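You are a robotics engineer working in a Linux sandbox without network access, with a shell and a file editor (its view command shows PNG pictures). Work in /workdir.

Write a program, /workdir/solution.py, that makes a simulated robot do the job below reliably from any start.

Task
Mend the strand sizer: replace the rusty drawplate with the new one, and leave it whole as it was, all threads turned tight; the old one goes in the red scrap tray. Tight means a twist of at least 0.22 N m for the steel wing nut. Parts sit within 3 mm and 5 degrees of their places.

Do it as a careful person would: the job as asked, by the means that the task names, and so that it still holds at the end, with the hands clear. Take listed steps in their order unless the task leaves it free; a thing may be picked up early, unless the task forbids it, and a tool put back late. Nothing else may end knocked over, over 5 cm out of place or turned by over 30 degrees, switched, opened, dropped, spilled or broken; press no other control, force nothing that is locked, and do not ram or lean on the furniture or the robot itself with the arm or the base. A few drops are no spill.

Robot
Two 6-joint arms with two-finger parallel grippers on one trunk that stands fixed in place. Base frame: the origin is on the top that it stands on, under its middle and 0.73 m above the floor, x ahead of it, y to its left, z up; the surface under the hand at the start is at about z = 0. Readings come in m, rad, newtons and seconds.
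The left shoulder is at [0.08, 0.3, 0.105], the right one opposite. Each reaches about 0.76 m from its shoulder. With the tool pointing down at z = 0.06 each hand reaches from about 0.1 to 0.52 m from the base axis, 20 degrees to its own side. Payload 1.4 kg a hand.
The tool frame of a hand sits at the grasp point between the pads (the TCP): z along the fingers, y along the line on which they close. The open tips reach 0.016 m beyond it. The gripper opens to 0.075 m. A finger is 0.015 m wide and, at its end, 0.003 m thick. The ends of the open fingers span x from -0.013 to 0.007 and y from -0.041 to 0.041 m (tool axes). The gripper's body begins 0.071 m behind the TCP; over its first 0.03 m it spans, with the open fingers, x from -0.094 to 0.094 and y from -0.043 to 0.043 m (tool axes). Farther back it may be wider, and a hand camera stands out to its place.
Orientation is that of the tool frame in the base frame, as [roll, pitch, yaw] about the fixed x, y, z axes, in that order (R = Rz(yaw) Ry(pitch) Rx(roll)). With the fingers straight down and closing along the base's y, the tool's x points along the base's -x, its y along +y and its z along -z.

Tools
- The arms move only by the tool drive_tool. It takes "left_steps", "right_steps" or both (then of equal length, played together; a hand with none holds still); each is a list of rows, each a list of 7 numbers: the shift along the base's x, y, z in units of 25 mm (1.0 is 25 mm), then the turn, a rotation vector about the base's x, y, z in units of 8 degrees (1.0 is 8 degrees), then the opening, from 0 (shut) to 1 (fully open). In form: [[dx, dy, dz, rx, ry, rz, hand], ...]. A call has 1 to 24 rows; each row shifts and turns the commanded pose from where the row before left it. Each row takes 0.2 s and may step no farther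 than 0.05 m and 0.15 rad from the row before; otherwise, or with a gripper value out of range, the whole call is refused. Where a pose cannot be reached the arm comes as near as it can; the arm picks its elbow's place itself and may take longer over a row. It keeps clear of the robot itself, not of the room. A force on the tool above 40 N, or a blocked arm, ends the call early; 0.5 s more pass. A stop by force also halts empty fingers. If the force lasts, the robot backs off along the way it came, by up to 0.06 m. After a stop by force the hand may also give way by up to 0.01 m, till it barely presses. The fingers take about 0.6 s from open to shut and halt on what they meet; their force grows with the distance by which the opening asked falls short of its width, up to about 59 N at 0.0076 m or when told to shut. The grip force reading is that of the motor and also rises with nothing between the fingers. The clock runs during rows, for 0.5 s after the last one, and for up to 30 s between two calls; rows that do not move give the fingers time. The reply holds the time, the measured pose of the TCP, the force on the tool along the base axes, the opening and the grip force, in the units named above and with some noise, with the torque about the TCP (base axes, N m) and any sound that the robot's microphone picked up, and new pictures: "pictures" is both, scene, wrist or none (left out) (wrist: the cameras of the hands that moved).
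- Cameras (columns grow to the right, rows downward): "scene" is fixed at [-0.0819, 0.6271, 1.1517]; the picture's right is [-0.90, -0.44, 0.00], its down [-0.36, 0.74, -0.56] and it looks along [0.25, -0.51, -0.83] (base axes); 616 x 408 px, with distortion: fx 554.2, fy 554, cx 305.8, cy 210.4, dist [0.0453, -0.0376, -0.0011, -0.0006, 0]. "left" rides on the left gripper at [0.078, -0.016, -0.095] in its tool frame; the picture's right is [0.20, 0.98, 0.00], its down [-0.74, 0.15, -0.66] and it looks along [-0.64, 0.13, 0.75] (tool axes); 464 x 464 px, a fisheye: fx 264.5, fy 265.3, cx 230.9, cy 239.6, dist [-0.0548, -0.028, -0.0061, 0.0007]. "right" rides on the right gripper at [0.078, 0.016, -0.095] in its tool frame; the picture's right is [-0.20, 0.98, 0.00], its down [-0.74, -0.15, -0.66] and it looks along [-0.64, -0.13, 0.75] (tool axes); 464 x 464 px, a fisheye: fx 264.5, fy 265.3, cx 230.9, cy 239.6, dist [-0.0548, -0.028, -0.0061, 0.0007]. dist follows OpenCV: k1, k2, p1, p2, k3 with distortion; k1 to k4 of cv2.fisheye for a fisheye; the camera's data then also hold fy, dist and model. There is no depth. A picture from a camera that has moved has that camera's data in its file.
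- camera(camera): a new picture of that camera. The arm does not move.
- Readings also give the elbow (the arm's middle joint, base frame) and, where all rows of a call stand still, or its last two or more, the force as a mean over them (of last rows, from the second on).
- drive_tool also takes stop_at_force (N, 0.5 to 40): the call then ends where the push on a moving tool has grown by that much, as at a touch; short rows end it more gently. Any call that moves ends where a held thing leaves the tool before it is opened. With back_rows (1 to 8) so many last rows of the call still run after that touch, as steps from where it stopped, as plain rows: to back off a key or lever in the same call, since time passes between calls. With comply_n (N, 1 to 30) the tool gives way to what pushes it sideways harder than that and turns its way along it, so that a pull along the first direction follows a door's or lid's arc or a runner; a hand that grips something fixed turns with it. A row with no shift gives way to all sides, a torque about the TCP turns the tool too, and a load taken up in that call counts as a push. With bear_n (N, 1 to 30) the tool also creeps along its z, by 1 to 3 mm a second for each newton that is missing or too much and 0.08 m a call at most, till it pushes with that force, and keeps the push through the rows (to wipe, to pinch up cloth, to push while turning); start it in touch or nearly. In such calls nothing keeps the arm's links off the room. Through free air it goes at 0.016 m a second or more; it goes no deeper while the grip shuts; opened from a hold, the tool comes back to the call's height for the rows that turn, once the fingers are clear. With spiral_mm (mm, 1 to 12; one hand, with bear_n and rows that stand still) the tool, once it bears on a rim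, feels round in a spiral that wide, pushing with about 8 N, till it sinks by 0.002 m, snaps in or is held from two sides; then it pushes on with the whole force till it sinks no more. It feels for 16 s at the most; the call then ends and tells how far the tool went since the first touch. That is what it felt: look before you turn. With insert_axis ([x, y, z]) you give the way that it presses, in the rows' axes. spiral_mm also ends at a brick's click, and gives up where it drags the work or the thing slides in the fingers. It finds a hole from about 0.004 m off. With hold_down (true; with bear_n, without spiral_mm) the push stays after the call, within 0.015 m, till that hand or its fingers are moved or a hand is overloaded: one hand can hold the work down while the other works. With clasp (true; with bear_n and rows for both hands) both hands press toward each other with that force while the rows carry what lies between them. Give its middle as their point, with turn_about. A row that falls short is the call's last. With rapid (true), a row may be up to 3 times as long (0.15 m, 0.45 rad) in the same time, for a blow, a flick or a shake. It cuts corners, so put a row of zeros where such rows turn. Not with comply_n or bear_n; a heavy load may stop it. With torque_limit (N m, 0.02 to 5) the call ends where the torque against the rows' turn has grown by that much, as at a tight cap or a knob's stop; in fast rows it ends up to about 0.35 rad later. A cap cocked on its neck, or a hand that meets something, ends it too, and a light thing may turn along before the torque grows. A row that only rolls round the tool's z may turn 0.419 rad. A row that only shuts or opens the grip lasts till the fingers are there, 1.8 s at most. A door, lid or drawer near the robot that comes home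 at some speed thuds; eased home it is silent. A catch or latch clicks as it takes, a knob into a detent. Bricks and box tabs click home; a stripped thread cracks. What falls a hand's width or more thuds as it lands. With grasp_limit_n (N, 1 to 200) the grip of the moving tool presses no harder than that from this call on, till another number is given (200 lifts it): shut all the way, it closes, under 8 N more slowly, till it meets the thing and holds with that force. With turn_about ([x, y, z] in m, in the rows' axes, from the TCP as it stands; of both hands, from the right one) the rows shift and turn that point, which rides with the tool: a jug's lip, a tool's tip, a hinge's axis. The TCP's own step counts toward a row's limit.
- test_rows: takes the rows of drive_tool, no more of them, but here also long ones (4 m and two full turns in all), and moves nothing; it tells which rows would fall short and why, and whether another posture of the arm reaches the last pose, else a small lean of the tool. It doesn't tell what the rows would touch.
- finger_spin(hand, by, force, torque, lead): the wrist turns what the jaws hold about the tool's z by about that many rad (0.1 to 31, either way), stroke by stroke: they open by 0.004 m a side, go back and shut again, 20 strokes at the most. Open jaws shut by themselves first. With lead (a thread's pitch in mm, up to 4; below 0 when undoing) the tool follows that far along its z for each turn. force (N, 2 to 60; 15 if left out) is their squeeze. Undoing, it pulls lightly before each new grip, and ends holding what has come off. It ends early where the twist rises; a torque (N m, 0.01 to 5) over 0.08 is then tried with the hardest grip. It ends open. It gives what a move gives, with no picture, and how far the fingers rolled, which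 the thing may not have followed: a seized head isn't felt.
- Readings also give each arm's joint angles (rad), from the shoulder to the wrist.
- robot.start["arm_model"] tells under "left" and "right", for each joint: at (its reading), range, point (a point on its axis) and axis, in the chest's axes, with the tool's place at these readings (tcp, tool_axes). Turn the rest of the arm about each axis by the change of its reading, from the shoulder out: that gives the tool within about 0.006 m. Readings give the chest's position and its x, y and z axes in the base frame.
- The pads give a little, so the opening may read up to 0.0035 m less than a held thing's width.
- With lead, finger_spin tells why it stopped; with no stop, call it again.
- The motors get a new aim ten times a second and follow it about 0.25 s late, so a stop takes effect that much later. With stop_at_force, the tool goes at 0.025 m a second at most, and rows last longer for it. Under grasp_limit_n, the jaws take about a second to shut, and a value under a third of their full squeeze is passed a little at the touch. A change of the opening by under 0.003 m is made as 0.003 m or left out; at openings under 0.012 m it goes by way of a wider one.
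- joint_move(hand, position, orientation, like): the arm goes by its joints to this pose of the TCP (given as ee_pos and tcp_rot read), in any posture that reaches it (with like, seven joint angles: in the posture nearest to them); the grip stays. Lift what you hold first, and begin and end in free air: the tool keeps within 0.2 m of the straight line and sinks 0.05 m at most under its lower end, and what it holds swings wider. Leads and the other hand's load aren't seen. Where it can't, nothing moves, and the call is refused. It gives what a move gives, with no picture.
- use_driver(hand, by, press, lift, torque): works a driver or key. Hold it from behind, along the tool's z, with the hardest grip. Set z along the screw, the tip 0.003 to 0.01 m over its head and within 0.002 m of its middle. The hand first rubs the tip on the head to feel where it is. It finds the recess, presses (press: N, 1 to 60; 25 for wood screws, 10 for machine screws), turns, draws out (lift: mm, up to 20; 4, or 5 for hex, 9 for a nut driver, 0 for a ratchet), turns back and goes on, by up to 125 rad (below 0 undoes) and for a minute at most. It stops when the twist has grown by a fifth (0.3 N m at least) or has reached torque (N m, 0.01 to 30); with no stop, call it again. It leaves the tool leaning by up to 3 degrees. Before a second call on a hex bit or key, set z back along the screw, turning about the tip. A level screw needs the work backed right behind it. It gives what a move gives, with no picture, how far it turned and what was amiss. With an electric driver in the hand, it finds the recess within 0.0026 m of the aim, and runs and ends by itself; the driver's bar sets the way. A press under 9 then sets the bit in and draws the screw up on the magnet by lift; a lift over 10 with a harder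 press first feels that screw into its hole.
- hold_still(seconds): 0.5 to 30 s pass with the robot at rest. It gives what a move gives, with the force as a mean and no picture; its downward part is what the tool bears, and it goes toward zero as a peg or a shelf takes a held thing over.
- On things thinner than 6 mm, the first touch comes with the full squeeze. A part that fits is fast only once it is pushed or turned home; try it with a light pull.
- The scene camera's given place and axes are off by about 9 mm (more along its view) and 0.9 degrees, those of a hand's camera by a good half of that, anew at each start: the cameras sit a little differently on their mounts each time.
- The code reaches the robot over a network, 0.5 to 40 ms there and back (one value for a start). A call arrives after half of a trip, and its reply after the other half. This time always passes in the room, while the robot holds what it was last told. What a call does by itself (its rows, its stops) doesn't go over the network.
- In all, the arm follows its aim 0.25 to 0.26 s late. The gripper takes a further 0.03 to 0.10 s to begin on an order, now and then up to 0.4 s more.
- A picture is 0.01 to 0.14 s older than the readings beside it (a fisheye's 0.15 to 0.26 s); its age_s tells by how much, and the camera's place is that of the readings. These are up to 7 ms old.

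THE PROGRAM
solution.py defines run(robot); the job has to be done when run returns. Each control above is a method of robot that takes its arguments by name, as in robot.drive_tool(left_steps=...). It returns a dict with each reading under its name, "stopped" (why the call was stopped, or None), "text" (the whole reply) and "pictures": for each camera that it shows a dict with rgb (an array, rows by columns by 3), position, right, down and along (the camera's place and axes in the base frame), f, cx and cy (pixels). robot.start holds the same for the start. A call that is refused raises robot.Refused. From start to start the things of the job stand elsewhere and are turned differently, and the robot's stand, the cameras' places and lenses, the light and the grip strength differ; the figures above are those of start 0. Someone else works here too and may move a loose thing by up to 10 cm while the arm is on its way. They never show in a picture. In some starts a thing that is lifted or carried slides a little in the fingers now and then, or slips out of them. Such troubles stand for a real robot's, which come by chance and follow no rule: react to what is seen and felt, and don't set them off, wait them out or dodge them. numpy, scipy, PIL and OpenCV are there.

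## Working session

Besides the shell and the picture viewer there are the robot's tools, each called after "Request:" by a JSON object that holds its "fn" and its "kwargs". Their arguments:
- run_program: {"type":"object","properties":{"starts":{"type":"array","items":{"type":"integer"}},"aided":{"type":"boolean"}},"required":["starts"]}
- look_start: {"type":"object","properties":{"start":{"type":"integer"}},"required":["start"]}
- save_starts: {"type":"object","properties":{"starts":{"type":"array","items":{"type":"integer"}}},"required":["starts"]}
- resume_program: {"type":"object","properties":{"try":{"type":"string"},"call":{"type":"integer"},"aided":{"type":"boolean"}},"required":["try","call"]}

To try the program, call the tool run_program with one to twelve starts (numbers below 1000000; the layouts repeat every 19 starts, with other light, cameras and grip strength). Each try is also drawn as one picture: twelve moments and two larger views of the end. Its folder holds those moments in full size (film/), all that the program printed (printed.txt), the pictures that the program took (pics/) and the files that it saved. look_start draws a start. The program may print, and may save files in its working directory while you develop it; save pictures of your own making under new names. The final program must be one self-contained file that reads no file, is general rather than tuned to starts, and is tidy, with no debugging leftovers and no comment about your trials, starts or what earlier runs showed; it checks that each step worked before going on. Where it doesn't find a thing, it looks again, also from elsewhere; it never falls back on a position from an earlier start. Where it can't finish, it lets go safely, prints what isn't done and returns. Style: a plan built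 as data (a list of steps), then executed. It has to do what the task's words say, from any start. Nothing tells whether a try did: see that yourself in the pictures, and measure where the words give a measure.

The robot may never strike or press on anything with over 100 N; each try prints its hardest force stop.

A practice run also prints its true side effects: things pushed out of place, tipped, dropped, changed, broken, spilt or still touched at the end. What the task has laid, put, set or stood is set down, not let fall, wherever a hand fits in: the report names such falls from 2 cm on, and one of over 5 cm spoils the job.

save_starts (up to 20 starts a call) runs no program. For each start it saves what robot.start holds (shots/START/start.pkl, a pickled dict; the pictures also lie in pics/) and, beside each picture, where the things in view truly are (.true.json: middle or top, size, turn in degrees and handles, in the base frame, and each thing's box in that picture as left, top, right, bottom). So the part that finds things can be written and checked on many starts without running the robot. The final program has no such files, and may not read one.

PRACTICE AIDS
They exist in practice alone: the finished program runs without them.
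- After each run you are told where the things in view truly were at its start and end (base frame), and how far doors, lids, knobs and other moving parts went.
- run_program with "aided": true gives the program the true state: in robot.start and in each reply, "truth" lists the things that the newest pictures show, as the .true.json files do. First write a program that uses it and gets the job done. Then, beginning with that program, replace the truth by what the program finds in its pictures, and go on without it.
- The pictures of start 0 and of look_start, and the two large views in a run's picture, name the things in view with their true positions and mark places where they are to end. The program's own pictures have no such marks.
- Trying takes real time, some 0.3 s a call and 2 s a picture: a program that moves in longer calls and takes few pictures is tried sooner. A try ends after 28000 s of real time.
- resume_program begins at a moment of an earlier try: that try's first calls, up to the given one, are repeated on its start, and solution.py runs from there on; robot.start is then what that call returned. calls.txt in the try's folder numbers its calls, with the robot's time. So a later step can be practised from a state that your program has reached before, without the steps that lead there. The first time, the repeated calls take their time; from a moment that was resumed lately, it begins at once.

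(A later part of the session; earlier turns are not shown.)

```bash
cd /workdir && ls && wc -l src/*.py && cat src/g_job.py
```

```text
__pycache__
ba.py
dev.py
dev0.py
drops.py
dv.py
ed.py
exp.py
kin.py
pics
runs
shapes_dev.py
sheet.py
shots
show.sh
solution.py
src
start0
stats.py
t1.py
t2.py
t3.py
t4.py
tmp
vis0.py
   87 src/a_geom.py
   69 src/b_solids.py
  238 src/c_view.py
  171 src/d_things.py
  258 src/e_arm.py
  303 src/f_bench.py
  626 src/g_job.py
 1752 total
from f_bench import *  # dev


# ---------------------------------------------------------------- moving about

REST_HEIGHT, VIEW_HEIGHT = 0.165, 0.185


def swept(tools, gap, load=None, held=None):
    """Points all over a hand and its load, at each of these tool poses."""
    points = np.vstack([hand_points(gap)] + ([carry(held, load.points)] if load else []))
    return np.vstack([carry(tool, points) for tool in tools])


class Mover:
    """Takes the hands about the bench, one at a time, and looks for things."""

    def __init__(self, robot):
        self.robot, self.bench = robot, Bench()
        self.arms = [Arm(robot, side) for side in ("left", "right")]

    def nearest(self, at):
        return min(self.arms, key=lambda arm: arm.polar(pose(at))[1])

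    def travel(self, arm, goal):
        for other in self.arms:
            if other is not arm:
                self.rest(other)
        self.go(arm, goal)

    def go(self, arm, goal):
        """Go up, round the shoulder and down to a pose, no higher than it takes to keep clear of all things."""
        arm.resting, start = False, arm.tool
        ends = arm.polar(start), arm.polar(goal)
        way, turn = np.linalg.norm((goal - start)[:2, 3]), np.linalg.norm((ends[1] - ends[0])[2:])
        stations = np.linspace(*ends, 3 + 2 * int(max(way / 0.022, turn / 0.3)))
        for height in max(start[2, 3], goal[2, 3]) + np.arange(0, 0.2, 0.006):
            path = [arm.eased(arm.at_polar(height, *station))[0] for station in stations]
            points = swept(path, arm.gap, arm.load, arm.held)
            if height > 0.19 or min(self.bench.clearance(points, arm.load), points[:, 2].min()) > 9 * MM:
                break
        legs = [path[:1]] if height > start[2, 3] + 4 * MM else []
        legs += [path[2::2], [goal]] if height > goal[2, 3] + 4 * MM else [[*path[2:-1:2], goal]]
        for leg in legs:
            arm.unhindered(arm.move(*leg, stride=0.028 if arm.load else 0.035))
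        arm.reckon_anew()

    def rest(self, arm):
        if not arm.resting:
            self.go(arm, arm.drawn_in(REST_HEIGHT, -10 * DEG, 0))
            arm.resting = True

    def withdraw(self):
        for arm in self.arms:
            self.rest(arm)

    def scene_view(self):
        self.withdraw()
        view = View(self.robot.camera(camera="scene")["pictures"]["scene"])
        view.pose = self.arms[0].stand @ view.read
        return view

    def sweep(self, arm):
        """Pictures from a raised hand, from the robot's middle round to the hand's own side."""
        for roll in (45, -25, -90):
            self.travel(arm, arm.drawn_in(VIEW_HEIGHT, 45 * DEG, roll * DEG))
            yield self.bench.look(arm)

    def close_views(self, at, size):
        """Pictures of something of this size at a point, from close by and from three sides."""
        arm, views = self.nearest(at), []
        azimuth, radius = arm.polar(pose(at))[:2]
        for roll in (-60, 0, 60):
            for height in np.arange(min(at[2] + 0.045 + size / 2, REST_HEIGHT), 0.2, 0.01):
                tool = arm.at_polar(height, azimuth, np.clip(radius, 0.14, 0.45), roll * DEG) @ pose(EX * -0.02)
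                if arm.strain(tool) < 0.5 and self.bench.clearance(swept(arm.eased(tool)[:1], 0.075)) > 15 * MM:
                    self.travel(arm, tool)
                    if arm.grip < 1:
                        arm.open(0.075)
                    views.append(self.bench.look(arm))
                    break
        return views

    def views(self):
        """Pictures of the whole bench, from one place after another."""
        yield self.scene_view()
        for arm in self.arms:
            yield from self.sweep(arm)

    def find(self, thing, view=None):
        """Find the tray or the rack anywhere in a picture, or else anywhere on the bench."""
        if not (view and self.bench.find(view, thing) or any(self.bench.find(view, thing) for view in self.views())):
            raise Trouble(f"the {thing.name} is nowhere to be seen")

    def find_sizer(self):
        bench = self.bench
        for view in self.views():
            fit = spot(view, bench.landmark()[0], "green", 94 * MM, bench.parts["clamp bar"].size[:2], least=0.4)
            if fit:
                eye, seen = view.pose[:3, 3], fit.found[:3, 3]
                sizer = pose(eye + (seen - eye) * eye[2] / (eye[2] - seen[2]), upright(fit.found))
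                for arm in self.arms:
                    arm.anchor(sizer, on_top(20 * MM, 2 * DEG, 2 * MM))
                bench.sizer.place, bench.robot.place = pose(), inv(sizer)
                view.pose = inv(sizer) @ view.pose
                bench.bare |= plain_cells(view)[0]
                return
        raise Trouble("the sizer is nowhere to be seen")

    def survey(self):
        """Find the sizer, the tray, the rack with the new plate, and the bench's bare places."""
        bench = self.bench
        if bench.sizer.place is None:
            for arm in self.arms:
                bench.know_fingers(arm, View(self.robot.start["pictures"][arm.side]))
            self.find_sizer()
        views = []
        for arm in self.arms:
            for view in self.sweep(arm):
                bench.find(view, bench.rack if arm.side == "right" else bench.tray)
                views.append(view)
        bench.find_leaflet(views)
        bench.robot.place = motion(np.mean([arm.state[arm.STAND] for arm in self.arms], axis=0)) @ self.arms[0].stand
        for thing in (bench.rack, bench.tray):
            if thing.place is None:
                self.find(thing)

    def tours(self, part):
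        """Sets of pictures that between them show all places where a part may have got to."""
        for arm in sorted(self.arms, key=lambda arm: arm.resting):
            yield list(self.sweep(arm))
        for at in box((0, 0.1), both(0.09), [0.11]):
            yield self.close_views(np.array(at), part.size.max())
        yield [self.scene_view()]

    def seek(self, part):
        """Find a part that has slipped or was moved. It may have fallen into its place, or lie anywhere and anyhow."""
        bench, size, tried = self.bench, part.size.max(), []
        views = self.close_views(part.seat[:3, 3], size)
        seats = [part.seat @ spin(yaw * DEG) for yaw in range(0, 180 if part.pieces is NUT else 1, 12)]
        if bench.identify(views, part, seats):
            return
        for views in chain([views], self.tours(part)):
            oddities = sorted((oddity for view in views for oddity in bench.oddities(view, part)), key=lambda odd: -odd[0])
            for _, at in [oddity for oddity in oddities if oddity[0] > 0.25 * size * part.size[2] / 2][:4]:
                if all(np.linalg.norm((at - other)[:2]) > 0.2 * size + 5 * MM for other in tried):
                    tried.append(at)
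                    close = self.close_views(at, size)
                    spots = [spot for view in close for _, spot in bench.oddities(view, part)]
                    spots = [spot for spot in spots if np.linalg.norm((spot - at)[:2]) < 0.5 * size + 0.015]
                    if spots and bench.identify(close, part, bench.guesses(part, np.median(spots, axis=0))):
                        return
        raise Trouble(f"the {part.name} is nowhere to be seen")


# ---------------------------------------------------------------- taking and placing parts

class Handler(Mover):
    """Takes parts, and sets them down on the bench or into their places."""

    def holder(self, part):
        return next((arm for arm in self.arms if arm.load is part), None)

    def choose(self, part, *places):
        """The arm and the grasp that serve best to take a part and to bring it to these places."""
        charted, floor = self.bench.charted(), part.lowest(part.place) - 0.3 * MM

        def cost(arm, grasp):
            first = part.place @ grasp.tool
            roll, points = abs(arm.polar(first)[2]), swept([first], grasp.opening)
            if first[2, 2] > -0.72 or roll > MOST_ROLL - 5 * DEG or points[:, 2].min() < floor:
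                return np.inf
            room = self.bench.clearance(points + EZ * 2 * MM, part)
            if room < 0.5 * MM:
                return np.inf
            tools = [place @ grasp.tool for place in places]
            if part.round or grasp.makeshift:
                tools = [arm.at_polar(tool[2, 3], *arm.polar(tool)[:2]) for tool in tools]
            onward = sum(4 * arm.strain(tool) + 0.3 * arm.polar(tool)[1] for tool in tools)
            return (4 * arm.strain(first) + 0.3 * arm.polar(first)[1] + (min(onward, 1.5) if grasp.makeshift else onward)
                    + grasp.makeshift + 0.01 * roll + slant(first) + 3 * abs(grasp.tool[1, 3])
                    + 20 * max(0, 12 * MM - room) + 200 * max(0, 3 * MM - room)
                    + (not part.mounted) * (1 - at_cells(charted, points[points[:, 2] < first[2, 3] + 0.11]).mean()))

        least, best = np.inf, None
        for grasp in part.grasps + ([] if part.mounted else sorted(part.makeshifts(), key=lambda grasp: grasp.makeshift)):
            for arm in self.arms if grasp.makeshift < least else ():
                value = cost(arm, grasp)
                if value < least:
                    least, best = value, (arm, grasp)
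        if best is None:
            raise Trouble(f"no hand gets at the {part.name}")
        return best

    @staticmethod
    def above(part, place, tool):
        """The shift that takes the fingertips from round a part to just clear of it and of its stud."""
        up, points = unit(EZ - tool[:3, 1] * tool[2, 1]), carry(place, part.shape.corners)
        if part.round and place[2, 3] > POST_TOP:
            points = np.vstack([points, [*place[:2, 3], STUD_TOP]])
        return up * (((points - tool[:3, 3]) @ up).max() + TIP + 10 * MM)

    def reach_for(self, arm, part, grasp):
        """Bring the open fingers round a part, steering by pictures."""
        rise = self.above(part, part.place, part.place @ grasp.tool)
        self.travel(arm, shifted(part.place @ grasp.tool, rise))
        arm.open(grasp.opening)
        self.watch(arm, part)
        arm.settle(shifted(part.place @ grasp.tool, rise), 2 * MM)
        arm.unhindered(arm.creep(shifted(part.place @ grasp.tool, unit(rise) * 2 * MM), 12 * MM, stop_at_force=25))
        self.watch(arm, part, strict=not grasp.makeshift)
        arm.settle(part.place @ grasp.tool, MM)

    def watch(self, arm, part, strict=True):
        """Take a picture, and see where exactly a loose part is."""
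        view = self.bench.look(arm)
        if not (part.mounted or self.bench.follow(view, part)) and strict:
            part.place = None
            raise Trouble(f"the {part.name} is not where it was")

    @staticmethod
    def grip(arm, part, grasp):
        arm.open(grasp.width + 4 * MM, max(grasp.width - 9 * MM, 0), grasp_limit_n=200)
        if not max(-4.5 * MM, 0.7 * MM - grasp.width) < arm.gap - grasp.width < 2 * MM:
            raise Trouble(f"the fingers did not close on the {part.name}")

    def lift(self, arm, part, grasp):
        """Draw a gripped part straight up till it is free, and see how it has come along."""
        arm.load, arm.grasp, arm.held = part, grasp, inv(arm.tool) @ part.place
        part.place, part.mounted = None, False
        self.bench.racked &= part is not self.bench.new
        self.draw_up(arm)
        self.bench.look(arm)

    @staticmethod
    def draw_up(arm):
        part, place = arm.load, arm.tool @ arm.held
        threaded = np.linalg.norm((place - part.home)[:2, 3]) < 0.01
        rise = part.entry + 10 * MM - place[2, 3] if threaded else min(0.026, REST_HEIGHT - arm.tool[2, 3])
        if rise > 2 * MM:
            arm.unhindered(arm.creep(shifted(arm.tool, EZ * rise), 8 * MM, stop_at_force=30))

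    def pick(self, part, *places):
        """The arm that holds a part, after picking it up if none does."""
        if not self.holder(part):
            arm, grasp = self.choose(part, *places)
            self.reach_for(arm, part, grasp)
            self.grip(arm, part, grasp)
            self.lift(arm, part, grasp)
        return self.holder(part)

    def take(self, part, *places):
        """The arm that holds a part properly. One that lies awkwardly is first set up on a bare place."""
        for _ in range(3):
            arm = self.pick(part, *places)
            if not arm.grasp.makeshift:
                return arm
            self.park(arm)
        raise Trouble(f"the {part.name} does not stay upright")

    @staticmethod
    def lower(arm, tool, beyond=5 * MM):
        """Go down to a pose and a little beyond, till the load bears. Tells how far above the pose that was."""
        near, stopped = shifted(tool, EZ * 5 * MM), None
        if arm.tool[2, 3] > near[2, 3] + 3 * MM:
            stopped = arm.creep(near, 8 * MM, stop_at_force=18)
        stopped = stopped or arm.creep(shifted(tool, -EZ * beyond), 2 * MM, stop_at_force=8)
        if stopped and "force" not in stopped:
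            arm.unhindered(stopped)
        return arm.tool[2, 3] - tool[2, 3]

    def release(self, arm, place):
        """Let go of a load that comes to rest at this place, and draw the fingers clear of it."""
        part, grasp = arm.load, arm.grasp
        arm.relax()
        away = self.above(part, arm.tool @ arm.held, arm.tool)
        arm.load, part.place = None, place
        if abs(arm.tool[2, 1]) > 0.5:
            arm.open(grasp.width + 6 * MM)
        else:
            arm.open(grasp.width + 4 * MM, grasp.opening)
        arm.unhindered(arm.move(shifted(arm.tool, away), stride=0.015))

    def lay_flat(self, arm, toward):
        """Let a plate that stands on its edge sink flat, leaning on a finger all the way."""
        part = arm.load
        arm.relax()
        start, stand = arm.tool, upright(arm.tool @ arm.held)
        way = np.sign(stand[:3, 0] @ toward)
        tips, aims, gaps = start[2, 3] - stand[2, 3] - TIP, [], []
        for lean in np.repeat(np.arange(0, 91, 6), 2) * DEG:
            reach, height = part.size[2] * np.sin(lean), np.clip(part.size[2] * np.cos(lean) - 20 * MM, 6 * MM, tips)
            gap = 12 * MM + 63 * MM * np.sin(lean) ** 2
            shift = way * stand[:3, 0] * (reach + 2 * MM - gap / 2) * (lean > 0) + EZ * (height - tips)
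            aims.append(arm.aim_for(shifted(start, shift)))
            gaps.append(gap / 0.075)
        arm.load, part.place = None, stand @ pose((way * 1.5 * MM, 0, 1.5 * MM), rot(EY * way * np.pi / 2))
        arm.unhindered(arm.drive(aims, gaps))
        arm.unhindered(arm.move(shifted(arm.tool, EZ * 0.06), stride=0.015))
< truncated lines 335-350 >
...d = bench.elbow_room(list(reserved)), bench.charted()
        cells = GRID[::4, ::4].reshape(-1, 3)
        offsets, lean = (cells - arm.shoulder)[:, :2], slant(stance @ inv(held))
        radius = np.linalg.norm(offsets, axis=1) - 0.1 * lean
        usable = (at_cells(room, cells) > 25 * MM) & (radius > 0.16) & (radius < 0.4 - 0.08 * lean)
        cells, azimuths, options = cells[usable], heading(offsets[usable].T), []
        for yaw in np.arange(-180, 180, 30 if part.round and lean < 0.3 else 15) * DEG:
            place = spin(yaw) @ stance
            tool = place @ inv(held)
            least = at_cells(room, cells[:, None] + carry(place, part.points)).min(1)
            hand = swept([tool], grasp.opening)
            known = at_cells(charted, cells[:, None] + hand[hand_points(0)[:, 2] > -0.11]).all(1)
            roll = abs(wrap(arm.polar(tool)[2] + arm.azimuth(tool[:3, 3]) - azimuths))
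            askew = lean * abs(wrap(heading(tool[:3, 2]) - azimuths))
            cost = np.linalg.norm(cells - part.home[:3, 3] * (1, 1, 0), axis=1) - 2 * least.clip(0, 0.04)
            good = known & (least > 12 * MM) & (roll < 100 * DEG) & (askew < 0.7)
            options += [(value, shifted(place, at)) for value, at in zip((cost + 0.01 * roll + 0.05 * askew)[good], cells[good])]
        for _, place in sorted(options, key=lambda option: option[0]):
            tools = [shifted(place @ inv(held), EZ * rise) for rise in (0, 0.03)]
            tools.append(shifted(tools[0], self.above(part, place, tools[0])))
            if bench.clearance(swept(tools, grasp.opening), part) > 18 * MM and not any(map(arm.strain, tools)):
                return place
        raise Trouble(f"there is no bare place for the {part.name}")

    def set_down(self, arm, place, leeway=6 * MM):
        """Lower the load from just above a place till it bears there."""
        arm.settle(shifted(place @ inv(arm.held), EZ * 0.015), 2 * MM)
        if self.lower(arm, place @ inv(arm.held), 8 * MM) > leeway:
            self.bench.bare &= np.linalg.norm(GRID - place[:3, 3], axis=2) > arm.load.size.max()
            raise Trouble(f"something is in the way of the {arm.load.name}")

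    def park(self, arm):
        """Set the load down on the bench. The bar's place is kept free for it."""
        part, bar, reserved = arm.load, self.bench.parts["clamp bar"], []
        if bar.mounted:
            porter, grasp = self.choose(bar, self.freed(bar))
            reserved = [copy(bar)]
            reserved[0].place = self.parking(porter, bar, grasp, inv(grasp.tool))
        place = self.parking(arm, part, arm.grasp, arm.held, reserved)
        self.travel(arm, shifted(place @ inv(arm.held), EZ * 0.02))
        self.bench.look(arm)
        self.set_down(arm, place)
        place = arm.tool @ arm.held
        self.release(arm, pose([*place[:2, 3], part.lowest(place)], upright(place)))
        self.watch(arm, part, strict=False)

    @staticmethod
    def freed(part, by=6 * MM):
        """A part's place straight above its home, just free of the sizer."""
        return pose([*part.home[:2, 3], part.entry + by])

    def sidestep(self, arm):
        """Take a plate to the side of the sizer, so that it passes the studs at a distance."""
        beside = shifted(self.freed(arm.load, 10 * MM), EX * np.sign(arm.shoulder[0]) * 0.045)
        self.travel(arm, beside @ inv(arm.held))

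    @staticmethod
    def aim(arm, place):
        """The tool pose that brings the load to a place. A round part keeps its turn."""
        if arm.load.round:
            place = pose(place[:3, 3], upright(arm.tool @ arm.held))
        return place @ inv(arm.held)

    def insert(self, arm, roll=0.0):
        """Bring the load over its place, line it up by pictures and lower it till it is seated."""
        part = arm.load
        over = self.freed(part, 10 * MM) @ inv(arm.held)
        if part.entry < STUD_TOP and np.linalg.norm((arm.tool - over)[:2, 3]) > 0.01:
            self.sidestep(arm)
        self.travel(arm, arm.at_polar(over[2, 3], *arm.polar(over)[:2], roll) if part.round else over)
        for rise, within in ((7 * MM, MM), (4 * MM, 0.6 * MM)):
            self.bench.look(arm)
            arm.settle(self.aim(arm, self.freed(part, rise)), within)
        if self.lower(arm, self.aim(arm, self.freed(part, -4 * MM)), 2 * MM) > MM:
            raise Trouble(f"the {part.name} did not go in")
        if self.lower(arm, self.aim(arm, part.seat)) > 3.5 * MM:
            raise Trouble(f"the {part.name} stuck on its way down")


# ---------------------------------------------------------------- the steps of the job

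STROKE_END, WINGS_PASS = 90 * DEG, 64 * MM


class Job(Handler):

    def take_off(self, part):
        if self.holder(part) or part.lowest(part.place) > 4 * MM or slant(part.place) > 3 * DEG:
            self.park(self.pick(part, self.freed(part)))

    def put_on(self, part):
        if not part.mounted:
            arm = self.take(part, self.freed(part), part.home)
            self.insert(arm)
            self.release(arm, part.home)
            if not self.bench.seated(self.bench.look(arm), part):
                part.place = None
                raise Trouble(f"the {part.name} does not sit in its place")
        part.place, part.mounted = part.home, True

    def in_tray(self, part):
        corners = carry(inv(self.bench.tray.place) @ part.place, part.shape.corners)
        return (abs(corners) < self.bench.tray.size * (0.5, 0.5, 1) + 5 * MM).all()

    def scrap(self, part):
        """Lay the plate in the tray. One that has slipped into the tray is laid down anew if a hand gets at it."""
        tray, stand = self.bench.tray, pose((-24 * MM, 0, 4 * MM))
        try:
            arm = self.pick(part, self.freed(part), tray.place @ stand) if part.mounted else self.pick(part, tray.place @ stand)
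        except Trouble:
            if part.place is not None and self.in_tray(part):
                return
            raise
        if np.linalg.norm(arm.tool[:2, 3]) < 0.03 and not arm.grasp.makeshift:
            self.sidestep(arm)
        if arm.grasp.makeshift:
            stand = shifted(part.laid(rot(EY * np.sign(inv(arm.held)[0, 2]) * np.pi / 2)), EZ * 4 * MM)
        turns = (shifted(spin(turn) @ pose(turn=stand), stand[:3, 3] * (np.cos(turn * bool(arm.grasp.makeshift)), 1, 1))
                 for turn in (0, np.pi))
        stand = min(turns, key=lambda stand: abs(arm.polar(tray.place @ stand @ inv(arm.held))[2]))
        self.travel(arm, shifted(tray.place @ stand, EZ * 0.04) @ inv(arm.held))
        view = self.bench.look(arm)
        if not self.bench.follow(view, tray):
            self.find(tray, view)
            raise Trouble("the tray is not where it was")
        arm.settle(shifted(tray.place @ stand, EZ * 0.03) @ inv(arm.held), 2 * MM)
        if self.lower(arm, tray.place @ stand @ inv(arm.held), 8 * MM) > 12 * MM:
            raise Trouble("the plate did not reach the tray's floor")
        if arm.grasp.makeshift:
            self.release(arm, arm.tool @ arm.held)
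        else:
            self.lay_flat(arm, tray.place[:3, 0])
        self.watch(arm, part, strict=False)

    # ---- the wing nuts

    @staticmethod
    def on_nut(arm, part, roll):
        at = carry(part.place, part.grasps[0].tool[:3, 3])
        return arm.at_polar(at[2], *arm.polar(pose(at))[:2], roll)

    def rolling(self, arm, part, to, lead=0.0):
        """The commands that roll the hand round a stud, rising by `lead` for each rad."""
        start = arm.polar(arm.tool)[2]
        rolls = np.linspace(start, to, 2 + int(abs(to - start) / 0.402))[1:]
        return arm.way(arm.aim, [shifted(self.on_nut(arm, part, roll), EZ * lead * (roll - start)) for roll in rolls])

    def stroke(self, arm, part, to, limit):
        """Turn a gripped nut along its thread. Tells why the turn stopped short, or None."""
        start, lead = arm.polar(arm.tool)[2], PITCH / (2 * np.pi)
        stopped = arm.drive(self.rolling(arm, part, to, lead), torque_limit=limit)
        turned = arm.polar(arm.tool)[2] - start
        part.place = shifted(part.place @ spin(turned), EZ * lead * turned)
        return stopped

    def regrip(self, arm, part, roll):
        """Open wide, roll back over the wings and take the hub again."""
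        aims = [arm.aim] + self.rolling(arm, part, roll)
        arm.unhindered(arm.drive(aims, [WINGS_PASS / 0.075] * len(aims)))
        self.grip(arm, part, part.grasps[0])

    @staticmethod
    def wing_roll(arm, part, way):
        """The roll at which the fingers lie along the wings, at the start of a stroke this way round."""
        roll = heading(part.place[:3, 0]) - arm.azimuth(part.place[:3, 3])
        return wrap(roll + way * 30 * DEG, np.pi) - way * 30 * DEG

    def take_hub(self, part, way):
        """Take a nut that is on its stud by its hub. Where the wings were misjudged, a light grip finds the way."""
        arm, grasp = self.nearest(part.place[:3, 3]), part.grasps[0]
        over = self.above(part, part.place, part.place @ grasp.tool)
        self.travel(arm, shifted(self.on_nut(arm, part, self.wing_roll(arm, part, way)), over))
        arm.open(WINGS_PASS)
        self.bench.look(arm)
        roll = arm.polar(arm.tool)[2]
        arm.settle(shifted(self.on_nut(arm, part, roll), over), 2 * MM)
        arm.unhindered(arm.creep(shifted(self.on_nut(arm, part, roll), EZ * 2 * MM), 12 * MM, stop_at_force=25))
        self.bench.follow_nut(self.bench.look(arm), part)
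        for _ in range(7):
            roll = self.wing_roll(arm, part, way)
            arm.unhindered(arm.drive(self.rolling(arm, part, roll)))
            arm.settle(self.on_nut(arm, part, roll), MM)
            arm.open(0, grasp_limit_n=8)
            if arm.gap < grasp.width - 6 * MM:
                part.place, part.mounted = None, False
                raise Trouble(f"the {part.name} is not on its stud")
            if arm.gap < grasp.width + 1.5 * MM:
                self.grip(arm, part, grasp)
                return arm
            arm.open(WINGS_PASS)
            part.place = part.place @ spin(27 * DEG)
        raise Trouble(f"the fingers do not get at the hub of the {part.name}")

    @staticmethod
    def comes_off(arm):
        """Whether the gripped nut follows a light pull."""
        start, aim = arm.tool, arm.aim
        arm.creep(shifted(start, EZ * 7 * MM), 3.5 * MM)
        if arm.tool[2, 3] - start[2, 3] > 4 * MM:
            return True
        arm.drive(arm.line(arm.aim, aim, 7 * MM))
        return False

    def unscrew(self, part):
        if part.mounted:
            arm = self.take_hub(part, 1)
            for _ in range(20):
                stopped = self.stroke(arm, part, STROKE_END, 0.35)
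                if (stopped or part.place[2, 3] > THREAD_TOP - 2 * MM) and self.comes_off(arm):
                    part.place = shifted(part.place, EZ * 6 * MM)
                    self.lift(arm, part, part.grasps[0])
                    break
                arm.unhindered(stopped)
                self.regrip(arm, part, -STROKE_END)
            else:
                raise Trouble(f"the {part.name} does not come off")
        self.take_off(part)

    def screw_on(self, part):
        if part.mounted:
            arm = self.take_hub(part, -1)
        else:
            arm = self.take(part, self.freed(part))
            self.insert(arm, STROKE_END)
            arm.relax()
            part.place, part.mounted, arm.load = pose(part.seat[:3, 3], upright(arm.tool @ arm.held)), True, None
        for _ in range(20):
            if self.stroke(arm, part, -STROKE_END, 0.3):
                break
            self.regrip(arm, part, STROKE_END)
        else:
            raise Trouble(f"the {part.name} does not get tight")
        if part.place[2, 3] > part.home[2, 3] + 3 * MM:
            raise Trouble(f"the {part.name} stopped short of its collar")
        self.tighten(arm, part)
        arm.relax()
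        arm.open(part.grasps[0].width + 6 * MM, WINGS_PASS)
        arm.unhindered(arm.move(shifted(arm.tool, self.above(part, part.place, arm.tool)), stride=0.015))
        self.bench.follow_nut(self.bench.look(arm), part)

    @staticmethod
    def tighten(arm, part):
        """Turn on in small steps till the twist is well over what is asked."""
        enough = max(arm.torque[2] + 0.35, 0.5)
        for _ in range(15):
            arm.unhindered(arm.drive([arm.aim @ spin(4 * DEG)] * 3))
            print('   tz', arm.torque[2], np.degrees(arm.polar(arm.tool)[2]))  # dev
            if arm.torque[2] > enough:
                return
        raise Trouble(f"the {part.name} does not get tight")

    # ---- going through the plan

    def clear_hands(self):
        """Bring each working hand up into free air; an empty one opens first."""
        for arm in self.arms:
            if arm.load:
                self.draw_up(arm)
            elif not arm.resting:
                arm.open(min(arm.gap + 0.02, 0.075))
                arm.move(shifted(arm.tool, EZ * np.clip(0.155 - arm.tool[2, 3], 0.005, 0.05)), stride=0.015)

    def recover(self, afresh):
        """After a trouble: free the hands and find what is lost. To start `afresh`, a load is set down."""
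        self.clear_hands()
        for arm in self.arms:
            if afresh and arm.load and arm.load.entry == STUD_TOP:
                self.park(arm)
        for part in self.bench.parts.values():
            if part.place is None and not self.holder(part) and not (part is self.bench.new and self.bench.racked):
                self.seek(part)
                if part.off_seat() < 4 * MM:
                    part.place, part.mounted = pose(part.seat[:3, 3], part.place if part.round else None), True

    def attempt(self, action, *arguments):
        """Do something, and anew after each trouble. Tells whether it is done."""
        for tried in range(8):
            try:
                if tried:
                    self.recover(afresh=tried % 3 == 0)
                action(*arguments)
                return True
            except (Trouble, self.robot.Refused, ValueError, cv2.error) as trouble:
                print(f"Trouble: {trouble}")
                import traceback; traceback.print_exc() if not isinstance(trouble, Trouble) else 0  # dev
        return False

    def let_go(self):
        """Set down what is held, and draw both hands back."""
        self.clear_hands()
        for arm in self.arms:
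            if arm.load:
                self.park(arm)
        self.withdraw()


PLAN = [
    ("survey", None),
    ("unscrew", "right wing nut"),
    ("unscrew", "left wing nut"),
    ("take_off", "left collar"),
    ("take_off", "right collar"),
    ("take_off", "clamp bar"),
    ("scrap", "rusty plate"),
    ("put_on", "new plate"),
    ("put_on", "clamp bar"),
    ("put_on", "right collar"),
    ("put_on", "left collar"),
    ("screw_on", "left wing nut"),
    ("screw_on", "right wing nut"),
    ("withdraw", None),
]
```

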